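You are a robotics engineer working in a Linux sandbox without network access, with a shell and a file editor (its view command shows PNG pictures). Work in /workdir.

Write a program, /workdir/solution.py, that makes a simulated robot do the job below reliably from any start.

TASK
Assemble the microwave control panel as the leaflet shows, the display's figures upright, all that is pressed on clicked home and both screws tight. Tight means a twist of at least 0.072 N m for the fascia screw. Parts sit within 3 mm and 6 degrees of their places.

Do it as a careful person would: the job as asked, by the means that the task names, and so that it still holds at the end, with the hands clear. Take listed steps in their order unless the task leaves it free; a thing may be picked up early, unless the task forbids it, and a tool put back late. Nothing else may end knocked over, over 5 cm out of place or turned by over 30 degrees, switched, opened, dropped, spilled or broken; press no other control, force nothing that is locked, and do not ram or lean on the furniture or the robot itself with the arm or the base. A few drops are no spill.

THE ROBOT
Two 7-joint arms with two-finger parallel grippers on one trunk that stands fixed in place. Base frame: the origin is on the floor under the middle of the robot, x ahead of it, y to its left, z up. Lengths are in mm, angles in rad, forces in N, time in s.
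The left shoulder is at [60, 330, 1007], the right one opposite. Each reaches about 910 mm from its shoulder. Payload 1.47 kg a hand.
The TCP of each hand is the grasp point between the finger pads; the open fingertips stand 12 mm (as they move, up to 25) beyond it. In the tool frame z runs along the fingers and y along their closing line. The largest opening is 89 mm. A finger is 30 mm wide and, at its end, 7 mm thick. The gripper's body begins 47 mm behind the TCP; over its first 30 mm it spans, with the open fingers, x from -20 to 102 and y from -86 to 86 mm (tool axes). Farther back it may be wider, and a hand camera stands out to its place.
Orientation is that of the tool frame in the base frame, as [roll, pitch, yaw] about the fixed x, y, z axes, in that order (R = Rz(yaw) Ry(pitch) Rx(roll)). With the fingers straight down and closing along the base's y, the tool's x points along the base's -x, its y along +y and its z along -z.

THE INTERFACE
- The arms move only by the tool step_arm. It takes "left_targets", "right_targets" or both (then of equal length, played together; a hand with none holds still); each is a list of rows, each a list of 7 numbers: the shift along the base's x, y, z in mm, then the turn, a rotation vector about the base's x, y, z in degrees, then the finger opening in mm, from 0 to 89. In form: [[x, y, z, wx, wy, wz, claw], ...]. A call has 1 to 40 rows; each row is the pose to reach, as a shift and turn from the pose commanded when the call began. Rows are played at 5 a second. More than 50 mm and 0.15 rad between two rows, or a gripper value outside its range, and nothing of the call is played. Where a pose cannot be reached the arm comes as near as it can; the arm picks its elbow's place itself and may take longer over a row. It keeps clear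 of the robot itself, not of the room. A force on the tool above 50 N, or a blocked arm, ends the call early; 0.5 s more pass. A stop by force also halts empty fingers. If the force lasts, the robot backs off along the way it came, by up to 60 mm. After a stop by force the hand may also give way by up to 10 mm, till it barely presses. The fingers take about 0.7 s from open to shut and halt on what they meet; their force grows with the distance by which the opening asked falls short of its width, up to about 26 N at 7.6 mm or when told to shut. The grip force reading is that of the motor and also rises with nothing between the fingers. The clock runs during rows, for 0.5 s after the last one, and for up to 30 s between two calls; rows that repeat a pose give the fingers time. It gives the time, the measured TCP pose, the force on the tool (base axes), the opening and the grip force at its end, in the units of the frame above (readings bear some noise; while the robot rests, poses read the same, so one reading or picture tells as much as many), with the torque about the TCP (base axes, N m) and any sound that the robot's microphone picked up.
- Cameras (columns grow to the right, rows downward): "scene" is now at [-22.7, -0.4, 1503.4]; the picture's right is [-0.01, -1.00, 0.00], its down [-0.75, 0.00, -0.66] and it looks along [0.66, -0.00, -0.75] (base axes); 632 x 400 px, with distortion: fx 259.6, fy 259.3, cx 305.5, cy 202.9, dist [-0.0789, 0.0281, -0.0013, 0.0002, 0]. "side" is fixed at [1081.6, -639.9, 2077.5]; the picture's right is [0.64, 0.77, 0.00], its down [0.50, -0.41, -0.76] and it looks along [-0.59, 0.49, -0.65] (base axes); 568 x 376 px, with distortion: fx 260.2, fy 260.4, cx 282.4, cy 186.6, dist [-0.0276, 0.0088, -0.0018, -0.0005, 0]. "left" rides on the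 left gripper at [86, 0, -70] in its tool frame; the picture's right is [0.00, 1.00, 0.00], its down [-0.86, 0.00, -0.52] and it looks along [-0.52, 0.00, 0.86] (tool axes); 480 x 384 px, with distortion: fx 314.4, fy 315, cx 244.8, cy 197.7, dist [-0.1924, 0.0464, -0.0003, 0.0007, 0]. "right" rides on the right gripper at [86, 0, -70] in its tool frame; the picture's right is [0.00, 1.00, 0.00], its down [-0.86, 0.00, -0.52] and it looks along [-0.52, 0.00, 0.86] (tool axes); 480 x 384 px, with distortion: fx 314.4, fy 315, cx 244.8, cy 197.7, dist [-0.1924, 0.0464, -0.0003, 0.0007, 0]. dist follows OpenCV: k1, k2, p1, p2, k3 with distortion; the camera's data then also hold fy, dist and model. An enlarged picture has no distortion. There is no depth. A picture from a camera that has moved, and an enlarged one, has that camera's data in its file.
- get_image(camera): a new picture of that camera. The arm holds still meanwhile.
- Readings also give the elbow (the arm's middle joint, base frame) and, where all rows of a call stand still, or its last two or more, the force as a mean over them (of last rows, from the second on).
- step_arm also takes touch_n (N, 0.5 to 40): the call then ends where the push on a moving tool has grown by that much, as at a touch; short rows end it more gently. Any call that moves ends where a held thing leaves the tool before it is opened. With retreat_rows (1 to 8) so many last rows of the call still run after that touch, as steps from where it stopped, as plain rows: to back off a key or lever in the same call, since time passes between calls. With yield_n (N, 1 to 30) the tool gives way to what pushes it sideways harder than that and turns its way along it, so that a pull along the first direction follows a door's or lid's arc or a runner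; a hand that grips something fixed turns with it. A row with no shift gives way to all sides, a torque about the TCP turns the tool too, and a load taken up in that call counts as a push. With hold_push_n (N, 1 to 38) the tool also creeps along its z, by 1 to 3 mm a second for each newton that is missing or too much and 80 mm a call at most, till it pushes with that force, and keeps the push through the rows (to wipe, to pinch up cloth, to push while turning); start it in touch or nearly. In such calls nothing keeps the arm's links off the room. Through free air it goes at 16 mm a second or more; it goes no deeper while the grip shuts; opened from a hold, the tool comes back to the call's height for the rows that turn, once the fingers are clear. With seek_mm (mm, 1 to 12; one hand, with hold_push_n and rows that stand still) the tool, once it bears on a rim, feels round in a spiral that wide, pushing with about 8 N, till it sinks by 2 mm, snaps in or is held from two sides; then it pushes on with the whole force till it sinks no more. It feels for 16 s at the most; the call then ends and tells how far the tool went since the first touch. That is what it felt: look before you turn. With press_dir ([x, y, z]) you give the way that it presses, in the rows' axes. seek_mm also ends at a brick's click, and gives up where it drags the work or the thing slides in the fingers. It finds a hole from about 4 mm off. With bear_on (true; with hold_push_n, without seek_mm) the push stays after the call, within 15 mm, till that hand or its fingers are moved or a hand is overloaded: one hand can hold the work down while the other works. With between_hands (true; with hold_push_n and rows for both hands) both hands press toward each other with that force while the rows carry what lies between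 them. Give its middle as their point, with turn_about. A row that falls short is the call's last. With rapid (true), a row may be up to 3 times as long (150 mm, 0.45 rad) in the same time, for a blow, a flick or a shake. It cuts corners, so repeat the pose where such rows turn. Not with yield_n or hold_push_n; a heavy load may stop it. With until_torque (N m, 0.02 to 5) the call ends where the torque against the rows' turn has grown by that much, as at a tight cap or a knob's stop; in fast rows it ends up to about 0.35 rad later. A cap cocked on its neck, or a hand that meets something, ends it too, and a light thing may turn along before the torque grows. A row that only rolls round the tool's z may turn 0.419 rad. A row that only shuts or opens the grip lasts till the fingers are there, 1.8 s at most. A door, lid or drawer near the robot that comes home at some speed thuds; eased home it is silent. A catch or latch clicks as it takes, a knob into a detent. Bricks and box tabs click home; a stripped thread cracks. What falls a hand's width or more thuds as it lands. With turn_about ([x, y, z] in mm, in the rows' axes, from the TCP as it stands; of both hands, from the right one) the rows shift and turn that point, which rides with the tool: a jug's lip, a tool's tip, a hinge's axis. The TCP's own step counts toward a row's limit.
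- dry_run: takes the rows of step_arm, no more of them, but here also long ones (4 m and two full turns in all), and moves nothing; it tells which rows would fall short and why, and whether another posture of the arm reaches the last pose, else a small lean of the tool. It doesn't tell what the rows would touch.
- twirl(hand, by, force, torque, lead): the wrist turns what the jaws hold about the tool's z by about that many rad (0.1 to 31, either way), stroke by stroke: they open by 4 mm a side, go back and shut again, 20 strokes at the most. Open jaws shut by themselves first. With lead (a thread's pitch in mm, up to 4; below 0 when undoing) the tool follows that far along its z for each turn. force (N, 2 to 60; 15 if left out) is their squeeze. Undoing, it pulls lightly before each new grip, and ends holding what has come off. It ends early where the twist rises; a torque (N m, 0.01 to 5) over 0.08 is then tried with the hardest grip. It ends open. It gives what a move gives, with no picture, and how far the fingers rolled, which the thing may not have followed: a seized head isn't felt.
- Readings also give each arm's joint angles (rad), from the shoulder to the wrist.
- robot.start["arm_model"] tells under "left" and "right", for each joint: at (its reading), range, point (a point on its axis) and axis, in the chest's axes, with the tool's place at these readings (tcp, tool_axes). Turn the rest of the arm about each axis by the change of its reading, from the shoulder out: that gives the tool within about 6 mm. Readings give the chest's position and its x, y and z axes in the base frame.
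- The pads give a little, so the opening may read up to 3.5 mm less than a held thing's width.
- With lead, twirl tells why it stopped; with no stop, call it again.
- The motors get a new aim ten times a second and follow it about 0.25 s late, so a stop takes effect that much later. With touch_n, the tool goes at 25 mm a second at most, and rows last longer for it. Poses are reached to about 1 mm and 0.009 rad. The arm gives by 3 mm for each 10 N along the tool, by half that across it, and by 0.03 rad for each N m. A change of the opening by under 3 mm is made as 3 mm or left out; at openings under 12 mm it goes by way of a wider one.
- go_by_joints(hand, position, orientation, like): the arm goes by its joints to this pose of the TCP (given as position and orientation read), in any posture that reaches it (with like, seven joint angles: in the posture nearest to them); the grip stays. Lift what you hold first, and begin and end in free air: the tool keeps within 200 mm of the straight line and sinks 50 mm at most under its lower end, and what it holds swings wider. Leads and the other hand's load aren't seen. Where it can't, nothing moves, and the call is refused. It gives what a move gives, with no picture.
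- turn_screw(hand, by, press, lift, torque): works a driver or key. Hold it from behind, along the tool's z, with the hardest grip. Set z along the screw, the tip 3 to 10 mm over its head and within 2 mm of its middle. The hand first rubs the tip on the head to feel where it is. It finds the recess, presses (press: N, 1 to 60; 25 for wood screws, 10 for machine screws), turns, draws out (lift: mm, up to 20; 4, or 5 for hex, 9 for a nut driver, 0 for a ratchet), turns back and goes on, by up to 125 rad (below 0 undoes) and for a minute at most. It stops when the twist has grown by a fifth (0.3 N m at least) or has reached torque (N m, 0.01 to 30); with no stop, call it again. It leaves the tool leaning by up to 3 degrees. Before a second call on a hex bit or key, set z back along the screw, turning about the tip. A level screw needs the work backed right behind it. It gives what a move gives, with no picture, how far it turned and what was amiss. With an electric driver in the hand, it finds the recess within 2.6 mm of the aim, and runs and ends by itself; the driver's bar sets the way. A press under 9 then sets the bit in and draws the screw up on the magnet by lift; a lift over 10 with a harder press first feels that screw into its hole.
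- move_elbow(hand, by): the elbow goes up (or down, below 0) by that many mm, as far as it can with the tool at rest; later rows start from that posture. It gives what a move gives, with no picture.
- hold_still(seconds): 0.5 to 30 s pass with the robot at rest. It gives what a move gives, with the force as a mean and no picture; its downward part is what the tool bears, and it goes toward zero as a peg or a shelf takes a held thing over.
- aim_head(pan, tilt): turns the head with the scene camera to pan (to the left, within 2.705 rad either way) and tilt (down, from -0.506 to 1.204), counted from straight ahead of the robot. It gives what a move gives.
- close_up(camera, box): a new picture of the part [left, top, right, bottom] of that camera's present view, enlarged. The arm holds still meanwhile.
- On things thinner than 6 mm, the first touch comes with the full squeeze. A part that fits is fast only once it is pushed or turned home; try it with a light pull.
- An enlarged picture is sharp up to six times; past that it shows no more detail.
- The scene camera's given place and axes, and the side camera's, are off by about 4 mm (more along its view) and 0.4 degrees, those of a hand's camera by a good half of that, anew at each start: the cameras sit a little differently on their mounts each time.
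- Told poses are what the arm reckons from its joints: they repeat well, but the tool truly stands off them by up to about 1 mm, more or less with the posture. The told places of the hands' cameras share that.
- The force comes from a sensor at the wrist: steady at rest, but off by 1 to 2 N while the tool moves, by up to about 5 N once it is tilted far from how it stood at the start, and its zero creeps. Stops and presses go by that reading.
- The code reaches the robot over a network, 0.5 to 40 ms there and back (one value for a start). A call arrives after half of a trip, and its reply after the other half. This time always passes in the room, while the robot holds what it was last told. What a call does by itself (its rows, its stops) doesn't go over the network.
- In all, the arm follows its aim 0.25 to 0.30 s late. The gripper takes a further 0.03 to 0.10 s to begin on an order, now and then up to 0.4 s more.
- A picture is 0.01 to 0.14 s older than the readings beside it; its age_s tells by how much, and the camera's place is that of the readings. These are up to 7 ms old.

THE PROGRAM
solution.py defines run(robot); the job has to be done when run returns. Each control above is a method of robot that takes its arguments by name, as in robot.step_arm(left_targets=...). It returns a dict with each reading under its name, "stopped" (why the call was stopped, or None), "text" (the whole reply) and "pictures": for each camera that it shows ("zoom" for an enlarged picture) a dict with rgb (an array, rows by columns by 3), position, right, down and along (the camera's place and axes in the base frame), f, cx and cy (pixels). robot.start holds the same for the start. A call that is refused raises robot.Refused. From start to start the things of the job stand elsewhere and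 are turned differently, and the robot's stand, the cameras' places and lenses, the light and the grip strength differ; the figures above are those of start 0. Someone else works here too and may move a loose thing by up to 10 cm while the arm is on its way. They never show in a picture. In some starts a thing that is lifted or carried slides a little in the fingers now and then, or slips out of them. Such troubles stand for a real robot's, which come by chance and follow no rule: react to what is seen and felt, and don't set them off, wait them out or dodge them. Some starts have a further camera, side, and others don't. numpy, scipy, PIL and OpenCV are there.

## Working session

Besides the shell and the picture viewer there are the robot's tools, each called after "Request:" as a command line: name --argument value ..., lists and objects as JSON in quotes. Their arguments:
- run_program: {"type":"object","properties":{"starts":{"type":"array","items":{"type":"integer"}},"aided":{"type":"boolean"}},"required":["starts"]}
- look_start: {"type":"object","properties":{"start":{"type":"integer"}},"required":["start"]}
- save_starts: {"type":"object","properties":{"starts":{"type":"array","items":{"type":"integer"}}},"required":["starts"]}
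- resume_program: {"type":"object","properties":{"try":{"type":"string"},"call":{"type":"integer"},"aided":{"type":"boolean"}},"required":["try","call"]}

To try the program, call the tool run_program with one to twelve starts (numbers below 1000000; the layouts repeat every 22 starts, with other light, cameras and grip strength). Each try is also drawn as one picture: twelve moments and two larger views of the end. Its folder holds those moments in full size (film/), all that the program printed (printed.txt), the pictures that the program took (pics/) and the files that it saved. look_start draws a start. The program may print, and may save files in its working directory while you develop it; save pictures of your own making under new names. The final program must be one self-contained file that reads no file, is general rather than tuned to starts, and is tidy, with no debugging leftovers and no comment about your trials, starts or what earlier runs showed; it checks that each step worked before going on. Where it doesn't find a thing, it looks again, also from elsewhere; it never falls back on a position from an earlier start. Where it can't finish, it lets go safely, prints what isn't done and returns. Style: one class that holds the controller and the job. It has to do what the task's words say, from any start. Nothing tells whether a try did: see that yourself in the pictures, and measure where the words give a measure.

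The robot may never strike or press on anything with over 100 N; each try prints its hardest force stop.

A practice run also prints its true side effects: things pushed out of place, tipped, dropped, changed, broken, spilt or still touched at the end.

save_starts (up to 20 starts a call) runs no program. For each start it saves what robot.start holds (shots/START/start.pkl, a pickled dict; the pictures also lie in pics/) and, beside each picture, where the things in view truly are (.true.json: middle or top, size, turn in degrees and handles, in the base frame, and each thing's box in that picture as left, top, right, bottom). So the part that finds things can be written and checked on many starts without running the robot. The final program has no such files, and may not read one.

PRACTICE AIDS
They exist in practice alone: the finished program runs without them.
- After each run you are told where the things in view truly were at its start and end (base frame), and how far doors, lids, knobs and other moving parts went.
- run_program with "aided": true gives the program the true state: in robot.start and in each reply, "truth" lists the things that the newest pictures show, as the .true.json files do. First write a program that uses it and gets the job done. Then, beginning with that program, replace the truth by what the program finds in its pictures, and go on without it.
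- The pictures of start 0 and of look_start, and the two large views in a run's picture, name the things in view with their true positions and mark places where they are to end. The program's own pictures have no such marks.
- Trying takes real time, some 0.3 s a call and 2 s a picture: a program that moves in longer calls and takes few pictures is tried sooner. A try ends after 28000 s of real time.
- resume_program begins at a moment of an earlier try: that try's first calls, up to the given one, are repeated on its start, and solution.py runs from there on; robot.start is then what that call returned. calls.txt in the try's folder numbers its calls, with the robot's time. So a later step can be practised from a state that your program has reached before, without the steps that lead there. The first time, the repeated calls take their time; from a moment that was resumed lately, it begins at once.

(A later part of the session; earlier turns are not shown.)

Request:
run_program --starts '[11,12,13,14,15,16,17,18,19,20,21]'

```text
start 11: the program ran to its end; ended at 1068 s after 690 calls; force stops 0; side effects: none; picture: runs/070_start11/film.png
truly, at the start (base frame, mm): panel housing middle [632.0, 78.0, 759.0], turned -94.0 degrees; panel circuit board middle [731.0, 55.0, 768.0], turned -88.0 degrees; panel fascia middle [855.0, 30.0, 755.0], turned -100.0 degrees; display module middle [544.0, 259.0, 751.0], turned -74.0 degrees; plug-in relay middle [727.0, 315.0, 748.0], turned -116.0 degrees; plug-in relay middle [640.0, 287.0, 748.0], turned -115.0 degrees; buzzer middle [605.0, 410.0, 747.0], turned -124.0 degrees; blue panel button middle [607.0, -140.0, 746.0], turned -60.0 degrees; yellow panel button middle [551.0, -61.0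, 746.0], turned -61.0 degrees; white panel button middle [668.0, -306.0, 746.0], turned -112.0 degrees; red panel button middle [557.0, -150.0, 746.0], turned -80.0 degrees; green panel button middle [650.0, -238.0, 746.0], turned -115.0 degrees; panel knob middle [801.0, 313.0, 748.0], turned -94.0 degrees; panel knob middle [749.0, 364.0, 748.0], turned -101.0 degrees; fascia screw middle [715.0, -230.0, 757.0], turned -85.0 degrees
truly, at the end (base frame, mm): panel housing middle [632.0, 79.0, 759.0], turned -94.0 degrees; panel circuit board middle [631.0, 79.0, 774.0], turned -94.0 degrees; panel fascia middle [631.0, 79.0, 767.0], turned -94.0 degrees; display module middle [636.0, 149.0, 769.0], turned -94.0 degrees; plug-in relay middle [638.0, 11.0, 767.0], turned -94.0 degrees; plug-in relay middle [640.0, 48.0, 767.0], turned -94.0 degrees; buzzer middle [636.0, -24.0, 765.0], turned -129.0 degrees; blue panel button middle [620.0, 94.0, 789.0], turned -34.0 degrees; yellow panel button middle [619.0, 68.0, 789.0], turned -20.0 degrees; white panel button middle [617.0, 42.0, 789.0], turned -40.0 degrees; red panel button middle [615.0, 16.0, 789.0], turned -26.0 degrees; green panel button middle [613.0, -10.0, 789.0], turned -57.0 degrees; panel knob middle [622.0, -47.0, 792.0], turned -143.0 degrees; panel knob middle [640.0, 205.0, 792.0], turned -105.0 degrees; fascia screw middle [643.0, 237.0, 777.0], turned -99.0 degrees; fascia screw middle [621.0, -79.0, 777.0], turned -91.0 degrees
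The panel is assembled.

start 12: the program ran to its end; ended at 1080 s after 698 calls; force stops 0; side effects: none; picture: runs/070_start12/film.png
truly, at the start (base frame, mm): panel housing middle [637.0, 59.0, 759.0], turned -93.0 degrees; panel circuit board middle [747.0, 68.0, 768.0], turned -87.0 degrees; panel fascia middle [862.0, 84.0, 755.0], turned -87.0 degrees; display module middle [607.0, 334.0, 751.0], turned -103.0 degrees; plug-in relay middle [562.0, 171.0, 748.0], turned -68.0 degrees; plug-in relay middle [643.0, 275.0, 748.0], turned -62.0 degrees; buzzer middle [763.0, 308.0, 747.0], turned -76.0 degrees; blue panel button middle [691.0, -273.0, 746.0], turned -99.0 degrees; yellow panel button middle [539.0, -201.0, 746.0], turned -60.0 degrees; white panel button middle [552.0, -258.0, 746.0], turned -102.0 degrees; red panel button middle [665.0, -206.0, 746.0], turned -90.0 degrees; green panel button middle [624.0, -157.0, 746.0], turned -123.0 degrees; panel knob middle [726.0, 262.0, 748.0], turned -74.0 degrees; panel knob middle [781.0, 375.0, 748.0], turned -109.0 degrees; board rest middle [747.0, 68.0, 745.0], turned -87.0 degrees
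truly, at the end (base frame, mm): panel housing middle [637.0, 60.0, 759.0], turned -93.0 degrees; panel circuit board middle [636.0, 60.0, 774.0], turned -93.0 degrees; panel fascia middle [636.0, 60.0, 767.0], turned -93.0 degrees; display module middle [640.0, 130.0, 770.0], turned -93.0 degrees; plug-in relay middle [646.0, 29.0, 767.0], turned -93.0 degrees; plug-in relay middle [644.0, -8.0, 767.0], turned -93.0 degrees; buzzer middle [643.0, -43.0, 765.0], turned -43.0 degrees; white panel button middle [622.0, 23.0, 789.0], turned -45.0 degrees; red panel button middle [621.0, -3.0, 789.0], turned -32.0 degrees; green panel button middle [620.0, -29.0, 789.0], turned -67.0 degrees; panel knob middle [643.0, 186.0, 792.0], turned -78.0 degrees; panel knob middle [630.0, -66.0, 792.0], turned -157.0 degrees; fascia screw middle [628.0, -98.0, 777.0], turned -78.0 degrees
Try 1 to set a buzzer on failed: the fingers did not get the buzzer.
The panel is assembled.

start 13: the program ran to its end; ended at 1062 s after 692 calls; force stops 0; side effects: none; picture: runs/070_start13/film.png
truly, at the start (base frame, mm): panel housing middle [620.0, 48.0, 759.0], turned -96.0 degrees; panel circuit board middle [732.0, 14.0, 768.0], turned -86.0 degrees; panel fascia middle [812.0, 47.0, 755.0], turned -91.0 degrees; display module middle [594.0, 326.0, 751.0], turned -102.0 degrees; plug-in relay middle [663.0, 261.0, 748.0], turned -88.0 degrees; plug-in relay middle [643.0, 380.0, 748.0], turned -112.0 degrees; buzzer middle [661.0, 438.0, 747.0], turned -124.0 degrees; blue panel button middle [526.0, -161.0, 746.0], turned -98.0 degrees; yellow panel button middle [620.0, -186.0, 746.0], turned -72.0 degrees; white panel button middle [580.0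, -300.0, 746.0], turned -72.0 degrees; red panel button middle [532.0, -70.0, 746.0], turned -94.0 degrees; green panel button middle [661.0, -189.0, 746.0], turned -80.0 degrees; panel knob middle [706.0, 321.0, 748.0], turned -104.0 degrees; panel knob middle [800.0, 298.0, 748.0], turned -87.0 degrees; fascia screw middle [772.0, -177.0, 757.0], turned -123.0 degrees; fascia screw middle [753.0, -208.0, 757.0], turned -123.0 degrees
truly, at the end (base frame, mm): panel housing middle [620.0, 49.0, 759.0], turned -96.0 degrees; panel circuit board middle [620.0, 49.0, 774.0], turned -96.0 degrees; panel fascia middle [619.0, 50.0, 767.0], turned -96.0 degrees; display module middle [627.0, 119.0, 769.0], turned -96.0 degrees; plug-in relay middle [623.0, -19.0, 767.0], turned -96.0 degrees; plug-in relay middle [627.0, 18.0, 767.0], turned -97.0 degrees; buzzer middle [620.0, -54.0, 765.0], turned -131.0 degrees; blue panel button middle [609.0, 65.0, 789.0], turned -75.0 degrees; yellow panel button middle [606.0, 39.0, 789.0], turned -18.0 degrees; white panel button middle [604.0, 13.0, 789.0], turned -4.0 degrees; red panel button middle [601.0, -13.0, 789.0], turned -55.0 degrees; green panel button middle [598.0, -39.0, 789.0], turned -27.0 degrees; panel knob middle [633.0, 175.0, 792.0], turned -110.0 degrees; panel knob middle [606.0, -76.0, 792.0], turned -138.0 degrees; fascia screw middle [603.0, -108.0, 777.0], turned -143.0 degrees; fascia screw middle [637.0, 206.0, 777.0], turned -123.0 degrees
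The panel is assembled.

start 14: the program ran to its end; ended at 1075 s after 702 calls; force stops 0; side effects: none; picture: runs/070_start14/film.png
truly, at the start (base frame, mm): panel housing middle [606.0, 15.0, 759.0], turned -100.0 degrees; panel circuit board middle [730.0, -7.0, 768.0], turned -97.0 degrees; panel fascia middle [827.0, -21.0, 755.0], turned -95.0 degrees; display module middle [537.0, 283.0, 751.0], turned -121.0 degrees; plug-in relay middle [770.0, 232.0, 748.0], turned -87.0 degrees; plug-in relay middle [623.0, 338.0, 748.0], turned -66.0 degrees; buzzer middle [676.0, 359.0, 747.0], turned -125.0 degrees; blue panel button middle [554.0, -218.0, 746.0], turned -95.0 degrees; yellow panel button middle [624.0, -202.0, 746.0], turned -95.0 degrees; white panel button middle [568.0, -287.0, 746.0], turned -68.0 degrees; red panel button middle [696.0, -216.0, 746.0], turned -85.0 degrees; green panel button middle [653.0, -242.0, 746.0], turned -72.0 degrees; panel knob middle [730.0, 227.0, 748.0], turned -96.0 degrees; panel knob middle [662.0, 232.0, 748.0], turned -66.0 degrees; fascia screw middle [750.0, -192.0, 757.0], turned -90.0 degrees; fascia screw middle [750.0, -228.0, 757.0], turned -90.0 degrees
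truly, at the end (base frame, mm): panel housing middle [606.0, 15.0, 759.0], turned -101.0 degrees; panel circuit board middle [606.0, 16.0, 774.0], turned -101.0 degrees; panel fascia middle [606.0, 15.0, 767.0], turned -100.0 degrees; display module middle [619.0, 84.0, 769.0], turned -101.0 degrees; plug-in relay middle [604.0, -53.0, 767.0], turned -101.0 degrees; plug-in relay middle [611.0, -16.0, 767.0], turned -101.0 degrees; buzzer middle [599.0, -88.0, 765.0], turned -121.0 degrees; yellow panel button middle [592.0, 6.0, 789.0], turned -47.0 degrees; white panel button middle [587.0, -19.0, 789.0], turned -4.0 degrees; red panel button middle [582.0, -45.0, 789.0], turned -36.0 degrees; green panel button middle [578.0, -71.0, 789.0], turned -19.0 degrees; panel knob middle [583.0, -108.0, 792.0], turned -136.0 degrees; panel knob middle [630.0, 139.0, 792.0], turned -62.0 degrees; fascia screw middle [577.0, -140.0, 777.0], turned -116.0 degrees; fascia screw middle [635.0, 171.0, 777.0], turned -99.0 degrees
The panel is assembled.

start 15: the program ran to its end; ended at 1082 s after 686 calls; force stops 0; side effects: none; picture: runs/070_start15/film.png
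truly, at the start (base frame, mm): panel housing middle [608.0, 29.0, 759.0], turned -103.0 degrees; panel circuit board middle [758.0, 6.0, 768.0], turned -90.0 degrees; panel fascia middle [847.0, 67.0, 755.0], turned -85.0 degrees; display module middle [588.0, 342.0, 751.0], turned -109.0 degrees; plug-in relay middle [704.0, 245.0, 748.0], turned -79.0 degrees; plug-in relay middle [699.0, 355.0, 748.0], turned -59.0 degrees; buzzer middle [756.0, 369.0, 747.0], turned -115.0 degrees; blue panel button middle [568.0, -221.0, 746.0], turned -93.0 degrees; yellow panel button middle [603.0, -206.0, 746.0], turned -67.0 degrees; white panel button middle [517.0, -199.0, 746.0], turned -83.0 degrees; red panel button middle [640.0, -188.0, 746.0], turned -109.0 degrees; green panel button middle [528.0, -253.0, 746.0], turned -128.0 degrees; panel knob middle [755.0, 225.0, 748.0], turned -75.0 degrees; panel knob middle [821.0, 315.0, 748.0], turned -86.0 degrees; fascia screw middle [734.0, -199.0, 757.0], turned -116.0 degrees; fascia screw middle [718.0, -231.0, 757.0], turned -116.0 degrees
truly, at the end (base frame, mm): panel housing middle [608.0, 30.0, 759.0], turned -104.0 degrees; panel circuit board middle [608.0, 30.0, 774.0], turned -104.0 degrees; panel fascia middle [608.0, 30.0, 767.0], turned -104.0 degrees; display module middle [625.0, 98.0, 770.0], turned -104.0 degrees; plug-in relay middle [603.0, -38.0, 767.0], turned -104.0 degrees; plug-in relay middle [612.0, -2.0, 767.0], turned -104.0 degrees; buzzer middle [595.0, -73.0, 765.0], turned -114.0 degrees; blue panel button middle [600.0, 47.0, 789.0], turned -76.0 degrees; yellow panel button middle [594.0, 21.0, 789.0], turned -20.0 degrees; white panel button middle [587.0, -4.0, 789.0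], turned -18.0 degrees; red panel button middle [581.0, -29.0, 789.0], turned -63.0 degrees; green panel button middle [575.0, -54.0, 789.0], turned -81.0 degrees; panel knob middle [638.0, 153.0, 792.0], turned -73.0 degrees; panel knob middle [578.0, -92.0, 792.0], turned -130.0 degrees; fascia screw middle [645.0, 183.0, 777.0], turned -100.0 degrees; fascia screw middle [571.0, -124.0, 777.0], turned -133.0 degrees
Try 1 to set a display on failed: the fingers did not get the display.
The panel is assembled.

start 16: the program ran to its end; ended at 1070 s after 699 calls; force stops 0; side effects: none; picture: runs/070_start16/film.png
truly, at the start (base frame, mm): panel housing middle [605.0, 22.0, 759.0], turned -98.0 degrees; panel circuit board middle [720.0, 94.0, 768.0], turned -90.0 degrees; panel fascia middle [823.0, -22.0, 755.0], turned -87.0 degrees; display module middle [605.0, 311.0, 751.0], turned -105.0 degrees; plug-in relay middle [776.0, 247.0, 748.0], turned -79.0 degrees; plug-in relay middle [716.0, 330.0, 748.0], turned -97.0 degrees; buzzer middle [723.0, 417.0, 747.0], turned -73.0 degrees; blue panel button middle [778.0, -245.0, 746.0], turned -107.0 degrees; yellow panel button middle [521.0, -108.0, 746.0], turned -74.0 degrees; white panel button middle [665.0, -329.0, 746.0], turned -114.0 degrees; red panel button middle [568.0, -196.0, 746.0], turned -101.0 degrees; green panel button middle [524.0, -193.0, 746.0], turned -111.0 degrees; panel knob middle [648.0, 238.0, 748.0], turned -101.0 degrees; panel knob middle [813.0, 379.0, 748.0], turned -82.0 degrees; fascia screw middle [739.0, -149.0, 757.0], turned -117.0 degrees; fascia screw middle [723.0, -181.0, 757.0], turned -117.0 degrees
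truly, at the end (base frame, mm): panel housing middle [605.0, 22.0, 759.0], turned -98.0 degrees; panel circuit board middle [605.0, 22.0, 774.0], turned -98.0 degrees; panel fascia middle [605.0, 22.0, 767.0], turned -98.0 degrees; display module middle [615.0, 92.0, 770.0], turned -98.0 degrees; plug-in relay middle [607.0, -46.0, 767.0], turned -97.0 degrees; plug-in relay middle [612.0, -9.0, 767.0], turned -98.0 degrees; buzzer middle [603.0, -81.0, 765.0], turned -81.0 degrees; blue panel button middle [595.0, 38.0, 789.0], turned -70.0 degrees; yellow panel button middle [592.0, 12.0, 789.0], turned -22.0 degrees; white panel button middle [588.0, -14.0, 789.0], turned -48.0 degrees; red panel button middle [584.0, -39.0, 789.0], turned -50.0 degrees; green panel button middle [581.0, -65.0, 789.0], turned -59.0 degrees; panel knob middle [623.0, 147.0, 792.0], turned -94.0 degrees; panel knob middle [588.0, -102.0, 792.0], turned -120.0 degrees; fascia screw middle [584.0, -134.0, 777.0], turned -141.0 degrees; fascia screw middle [627.0, 179.0, 777.0], turned -127.0 degrees
Try 1 to set a display on failed: the fingers did not get the display.
The panel is assembled.

start 17: the program ran to its end; ended at 1113 s after 709 calls; force stops 0; side effects: none; picture: runs/070_start17/film.png
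truly, at the start (base frame, mm): panel housing middle [601.0, 34.0, 759.0], turned -79.0 degrees; panel circuit board middle [732.0, 78.0, 768.0], turned -96.0 degrees; panel fascia middle [822.0, 81.0, 755.0], turned -92.0 degrees; display module middle [614.0, 340.0, 751.0], turned -125.0 degrees; plug-in relay middle [682.0, 265.0, 748.0], turned -101.0 degrees; plug-in relay middle [616.0, 242.0, 748.0], turned -87.0 degrees; buzzer middle [559.0, 348.0, 747.0], turned -58.0 degrees; blue panel button middle [711.0, -161.0, 746.0], turned -117.0 degrees; yellow panel button middle [554.0, -172.0, 746.0], turned -55.0 degrees; white panel button middle [741.0, -262.0, 746.0], turned -129.0 degrees; red panel button middle [606.0, -187.0, 746.0], turned -62.0 degrees; green panel button middle [631.0, -279.0, 746.0], turned -122.0 degrees; panel knob middle [773.0, 298.0, 748.0], turned -76.0 degrees; panel knob middle [841.0, 379.0, 748.0], turned -123.0 degrees; fascia screw middle [760.0, -214.0, 757.0], turned -87.0 degrees
truly, at the end (base frame, mm): panel housing middle [600.0, 34.0, 759.0], turned -79.0 degrees; panel circuit board middle [599.0, 34.0, 774.0], turned -79.0 degrees; panel fascia middle [600.0, 34.0, 767.0], turned -79.0 degrees; display module middle [586.0, 103.0, 769.0], turned -79.0 degrees; plug-in relay middle [623.0, -30.0, 767.0], turned -79.0 degrees; plug-in relay middle [616.0, 7.0, 767.0], turned -79.0 degrees; buzzer middle [631.0, -65.0, 765.0], turned -31.0 degrees; blue panel button middle [585.0, 46.0, 789.0], turned -90.0 degrees; yellow panel button middle [590.0, 20.0, 789.0], turned -74.0 degrees; white panel button middle [595.0, -5.0, 789.0], turned -42.0 degrees; red panel button middle [600.0, -31.0, 789.0], turned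 4.0 degrees; green panel button middle [605.0, -56.0, 789.0], turned -36.0 degrees; panel knob middle [575.0, 158.0, 792.0], turned -111.0 degrees; panel knob middle [624.0, -89.0, 792.0], turned -157.0 degrees; fascia screw middle [630.0, -121.0, 777.0], turned -108.0 degrees; fascia screw middle [569.0, 189.0, 777.0], turned -77.0 degrees
The panel is assembled.

start 18: the program ran to its end; ended at 1078 s after 725 calls; force stops 0; side effects: none; picture: runs/070_start18/film.png
truly, at the start (base frame, mm): panel housing middle [607.0, 73.0, 759.0], turned -88.0 degrees; panel circuit board middle [735.0, 40.0, 768.0], turned -85.0 degrees; panel fascia middle [851.0, -31.0, 755.0], turned -96.0 degrees; display module middle [647.0, 335.0, 751.0], turned -98.0 degrees; plug-in relay middle [678.0, 215.0, 748.0], turned -104.0 degrees; plug-in relay middle [589.0, 378.0, 748.0], turned -81.0 degrees; buzzer middle [689.0, 317.0, 747.0], turned -55.0 degrees; blue panel button middle [725.0, -239.0, 746.0], turned -108.0 degrees; yellow panel button middle [551.0, -140.0, 746.0], turned -72.0 degrees; white panel button middle [558.0, -254.0, 746.0], turned -76.0 degrees; red panel button middle [679.0, -193.0, 746.0], turned -110.0 degrees; green panel button middle [685.0, -140.0, 746.0], turned -77.0 degrees; panel knob middle [875.0, 233.0, 748.0], turned -100.0 degrees; panel knob middle [734.0, 337.0, 748.0], turned -88.0 degrees; fascia screw middle [739.0, -147.0, 757.0], turned -62.0 degrees; fascia screw middle [756.0, -179.0, 757.0], turned -62.0 degrees
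truly, at the end (base frame, mm): panel housing middle [608.0, 74.0, 759.0], turned -88.0 degrees; panel circuit board middle [608.0, 74.0, 774.0], turned -88.0 degrees; panel fascia middle [608.0, 74.0, 767.0], turned -88.0 degrees; display module middle [605.0, 144.0, 770.0], turned -88.0 degrees; plug-in relay middle [622.0, 7.0, 767.0], turned -87.0 degrees; plug-in relay middle [620.0, 45.0, 767.0], turned -88.0 degrees; buzzer middle [624.0, -28.0, 765.0], turned -39.0 degrees; blue panel button middle [595.0, 88.0, 789.0], turned -90.0 degrees; yellow panel button middle [596.0, 62.0, 789.0], turned -99.0 degrees; white panel button middle [597.0, 36.0, 789.0], turned -14.0 degrees; red panel button middle [598.0, 10.0, 789.0], turned -47.0 degrees; green panel button middle [600.0, -16.0, 789.0], turned -16.0 degrees; panel knob middle [613.0, -51.0, 792.0], turned -129.0 degrees; panel knob middle [602.0, 200.0, 792.0], turned -85.0 degrees; fascia screw middle [615.0, -83.0, 777.0], turned -86.0 degrees; fascia screw middle [601.0, 232.0, 777.0], turned -56.0 degrees
Try 1 to lay the board in failed: the part slipped out of the fingers.
The panel is assembled.

start 19: the program ran to its end; ended at 1098 s after 713 calls; force stops 0; side effects: none; picture: runs/070_start19/film.png
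truly, at the start (base frame, mm): panel housing middle [602.0, 35.0, 759.0], turned -84.0 degrees; panel circuit board middle [715.0, 9.0, 768.0], turned -82.0 degrees; panel fascia middle [811.0, 80.0, 755.0], turned -90.0 degrees; display module middle [581.0, 267.0, 751.0], turned -94.0 degrees; plug-in relay middle [726.0, 221.0, 748.0], turned -53.0 degrees; plug-in relay middle [719.0, 286.0, 748.0], turned -82.0 degrees; buzzer middle [804.0, 374.0, 747.0], turned -120.0 degrees; blue panel button middle [572.0, -273.0, 746.0], turned -110.0 degrees; yellow panel button middle [548.0, -184.0, 746.0], turned -119.0 degrees; white panel button middle [626.0, -174.0, 746.0], turned -123.0 degrees; red panel button middle [650.0, -235.0, 746.0], turned -90.0 degrees; green panel button middle [678.0, -203.0, 746.0], turned -99.0 degrees; panel knob middle [771.0, 289.0, 748.0], turned -108.0 degrees; panel knob middle [641.0, 420.0, 748.0], turned -120.0 degrees; fascia screw middle [723.0, -179.0, 757.0], turned -84.0 degrees; fascia screw middle [727.0, -214.0, 757.0], turned -84.0 degrees
truly, at the end (base frame, mm): panel housing middle [601.0, 36.0, 759.0], turned -84.0 degrees; panel circuit board middle [601.0, 36.0, 774.0], turned -84.0 degrees; panel fascia middle [601.0, 36.0, 767.0], turned -84.0 degrees; display module middle [593.0, 105.0, 769.0], turned -84.0 degrees; plug-in relay middle [615.0, 7.0, 767.0], turned -84.0 degrees; plug-in relay middle [619.0, -31.0, 767.0], turned -84.0 degrees; buzzer middle [624.0, -65.0, 765.0], turned -101.0 degrees; blue panel button middle [587.0, 49.0, 789.0], turned -71.0 degrees; yellow panel button middle [590.0, 23.0, 789.0], turned -142.0 degrees; white panel button middle [593.0, -3.0, 789.0], turned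 -58.0 degrees; red panel button middle [596.0, -29.0, 789.0], turned -24.0 degrees; green panel button middle [598.0, -55.0, 789.0], turned -33.0 degrees; panel knob middle [614.0, -89.0, 792.0], turned -146.0 degrees; panel knob middle [587.0, 161.0, 792.0], turned -173.0 degrees; fascia screw middle [584.0, 193.0, 777.0], turned -70.0 degrees; fascia screw middle [618.0, -121.0, 777.0], turned -99.0 degrees
Try 1 to set a relay on failed: the fingers did not get the relay.
The panel is assembled.

start 20: the program ran to its end; ended at 1064 s after 686 calls; force stops 0; side effects: none; picture: runs/070_start20/film.png
truly, at the start (base frame, mm): panel housing middle [600.0, 37.0, 759.0], turned -78.0 degrees; panel circuit board middle [739.0, 58.0, 768.0], turned -98.0 degrees; panel fascia middle [836.0, 84.0, 755.0], turned -94.0 degrees; display module middle [638.0, 307.0, 751.0], turned -109.0 degrees; plug-in relay middle [741.0, 241.0, 748.0], turned -69.0 degrees; plug-in relay middle [574.0, 272.0, 748.0], turned -80.0 degrees; buzzer middle [722.0, 398.0, 747.0], turned -114.0 degrees; blue panel button middle [696.0, -129.0, 746.0], turned -87.0 degrees; yellow panel button middle [738.0, -131.0, 746.0], turned -94.0 degrees; white panel button middle [707.0, -289.0, 746.0], turned -115.0 degrees; red panel button middle [614.0, -208.0, 746.0], turned -94.0 degrees; green panel button middle [616.0, -255.0, 746.0], turned -90.0 degrees; panel knob middle [709.0, 326.0, 748.0], turned -56.0 degrees; panel knob middle [782.0, 292.0, 748.0], turned -57.0 degrees; fascia screw middle [729.0, -189.0, 757.0], turned -120.0 degrees; fascia screw middle [711.0, -220.0, 757.0], turned -120.0 degrees
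truly, at the end (base frame, mm): panel housing middle [600.0, 38.0, 759.0], turned -78.0 degrees; panel circuit board middle [600.0, 38.0, 774.0], turned -78.0 degrees; panel fascia middle [600.0, 38.0, 767.0], turned -79.0 degrees; display module middle [586.0, 107.0, 769.0], turned -79.0 degrees; plug-in relay middle [624.0, -26.0, 767.0], turned -78.0 degrees; plug-in relay middle [616.0, 11.0, 767.0], turned -80.0 degrees; buzzer middle [632.0, -60.0, 765.0], turned -86.0 degrees; blue panel button middle [585.0, 50.0, 789.0], turned -61.0 degrees; yellow panel button middle [590.0, 24.0, 789.0], turned -22.0 degrees; white panel button middle [595.0, -1.0, 789.0], turned -31.0 degrees; red panel button middle [601.0, -27.0, 789.0], turned -22.0 degrees; green panel button middle [606.0, -52.0, 789.0], turned -18.0 degrees; panel knob middle [574.0, 162.0, 792.0], turned -89.0 degrees; panel knob middle [625.0, -85.0, 792.0], turned -90.0 degrees; fascia screw middle [632.0, -117.0, 777.0], turned -136.0 degrees; fascia screw middle [568.0, 193.0, 777.0], turned -124.0 degrees
The panel is assembled.

start 21: the program ran to its end; ended at 276 s after 187 calls; force stops 0; side effects: none; picture: runs/070_start21/film.png
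truly, at the start (base frame, mm): panel housing middle [612.0, 23.0, 759.0], turned -83.0 degrees; panel circuit board middle [728.0, 54.0, 768.0], turned -96.0 degrees; panel fascia middle [823.0, 66.0, 755.0], turned -89.0 degrees; display module middle [581.0, 326.0, 751.0], turned -119.0 degrees; plug-in relay middle [667.0, 255.0, 748.0], turned -100.0 degrees; plug-in relay middle [714.0, 346.0, 748.0], turned -52.0 degrees; buzzer middle [640.0, 292.0, 747.0], turned -93.0 degrees; blue panel button middle [701.0, -122.0, 746.0], turned -78.0 degrees; yellow panel button middle [623.0, -204.0, 746.0], turned -111.0 degrees; white panel button middle [519.0, -322.0, 746.0], turned -90.0 degrees; red panel button middle [554.0, -223.0, 746.0], turned -68.0 degrees; green panel button middle [700.0, -286.0, 746.0], turned -70.0 degrees; panel knob middle [664.0, 341.0, 748.0], turned -59.0 degrees; panel knob middle [824.0, 368.0, 748.0], turned -75.0 degrees; fascia screw middle [713.0, -178.0, 757.0], turned -67.0 degrees; fascia screw middle [728.0, -212.0, 757.0], turned -67.0 degrees
truly, at the end (base frame, mm): panel housing middle [612.0, 23.0, 759.0], turned -83.0 degrees; panel circuit board middle [612.0, 23.0, 774.0], turned -83.0 degrees; panel fascia middle [823.0, 66.0, 755.0], turned -89.0 degrees; display module middle [604.0, 93.0, 769.0], turned -83.0 degrees; plug-in relay middle [667.0, 255.0, 748.0], turned -100.0 degrees; plug-in relay middle [714.0, 346.0, 748.0], turned -52.0 degrees; buzzer middle [672.0, -63.0, 747.0], turned -90.0 degrees; blue panel button middle [701.0, -122.0, 746.0], turned -78.0 degrees; yellow panel button middle [623.0, -204.0, 746.0], turned -111.0 degrees; white panel button middle [519.0, -322.0, 746.0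], turned -90.0 degrees; red panel button middle [554.0, -223.0, 746.0], turned -68.0 degrees; green panel button middle [700.0, -286.0, 746.0], turned -70.0 degrees; panel knob middle [664.0, 341.0, 748.0], turned -59.0 degrees; panel knob middle [824.0, 368.0, 748.0], turned -75.0 degrees; fascia screw middle [713.0, -178.0, 757.0], turned -67.0 degrees; fascia screw middle [728.0, -212.0, 757.0], turned -67.0 degrees
Try 1 to click a buzzer home failed: the buzzer is not on its seat.
Try 2 to click a buzzer home failed: the buzzer is not on its seat.
Try 3 to click a buzzer home failed: the buzzer is not on its seat.
Try 4 to click a buzzer home failed: the buzzer is not on its seat.
Try 5 to click a buzzer home failed: the buzzer is not on its seat.
Not done: click a buzzer home, set a relay on, click a relay home, set a relay on, click a relay home, fit the fascia, set the left screw in, set the right screw in, tighten the left screw, tighten the right screw, read the buttons' colours, set button 1 on, click button 1 home, set button 2 on, click button 2 home, set button 3 on, click button 3 home, set button 4 on, click button 4 home, set button 5 on, click button 5 home, set knob 1 on, click knob 1 home, set knob 2 on, click knob 2 home.
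```

```bash
cd /workdir; ls; ls runs | tail -15; cat runs/070_start21/printed.txt | tail -30; wc src/main.py; cmp src/main.py solution.py
```

```text
dev
pics
runs
shots
solution.py
src
start0
069_start164
069_start176
069_start180
069_start184
070_start11
070_start12
070_start13
070_start14
070_start15
070_start16
070_start17
070_start18
070_start19
070_start20
070_start21
Try 1 to click a buzzer home failed: the buzzer is not on its seat.
Try 2 to click a buzzer home failed: the buzzer is not on its seat.
Try 3 to click a buzzer home failed: the buzzer is not on its seat.
Try 4 to click a buzzer home failed: the buzzer is not on its seat.
Try 5 to click a buzzer home failed: the buzzer is not on its seat.
Not done: click a buzzer home, set a relay on, click a relay home, set a relay on, click a relay home, fit the fascia, set the left screw in, set the right screw in, tighten the left screw, tighten the right screw, read the buttons' colours, set button 1 on, click button 1 home, set button 2 on, click button 2 home, set button 3 on, click button 3 home, set button 4 on, click button 4 home, set button 5 on, click button 5 home, set knob 1 on, click knob 1 home, set knob 2 on, click knob 2 home.
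 1205  7865 64513 src/main.py
```

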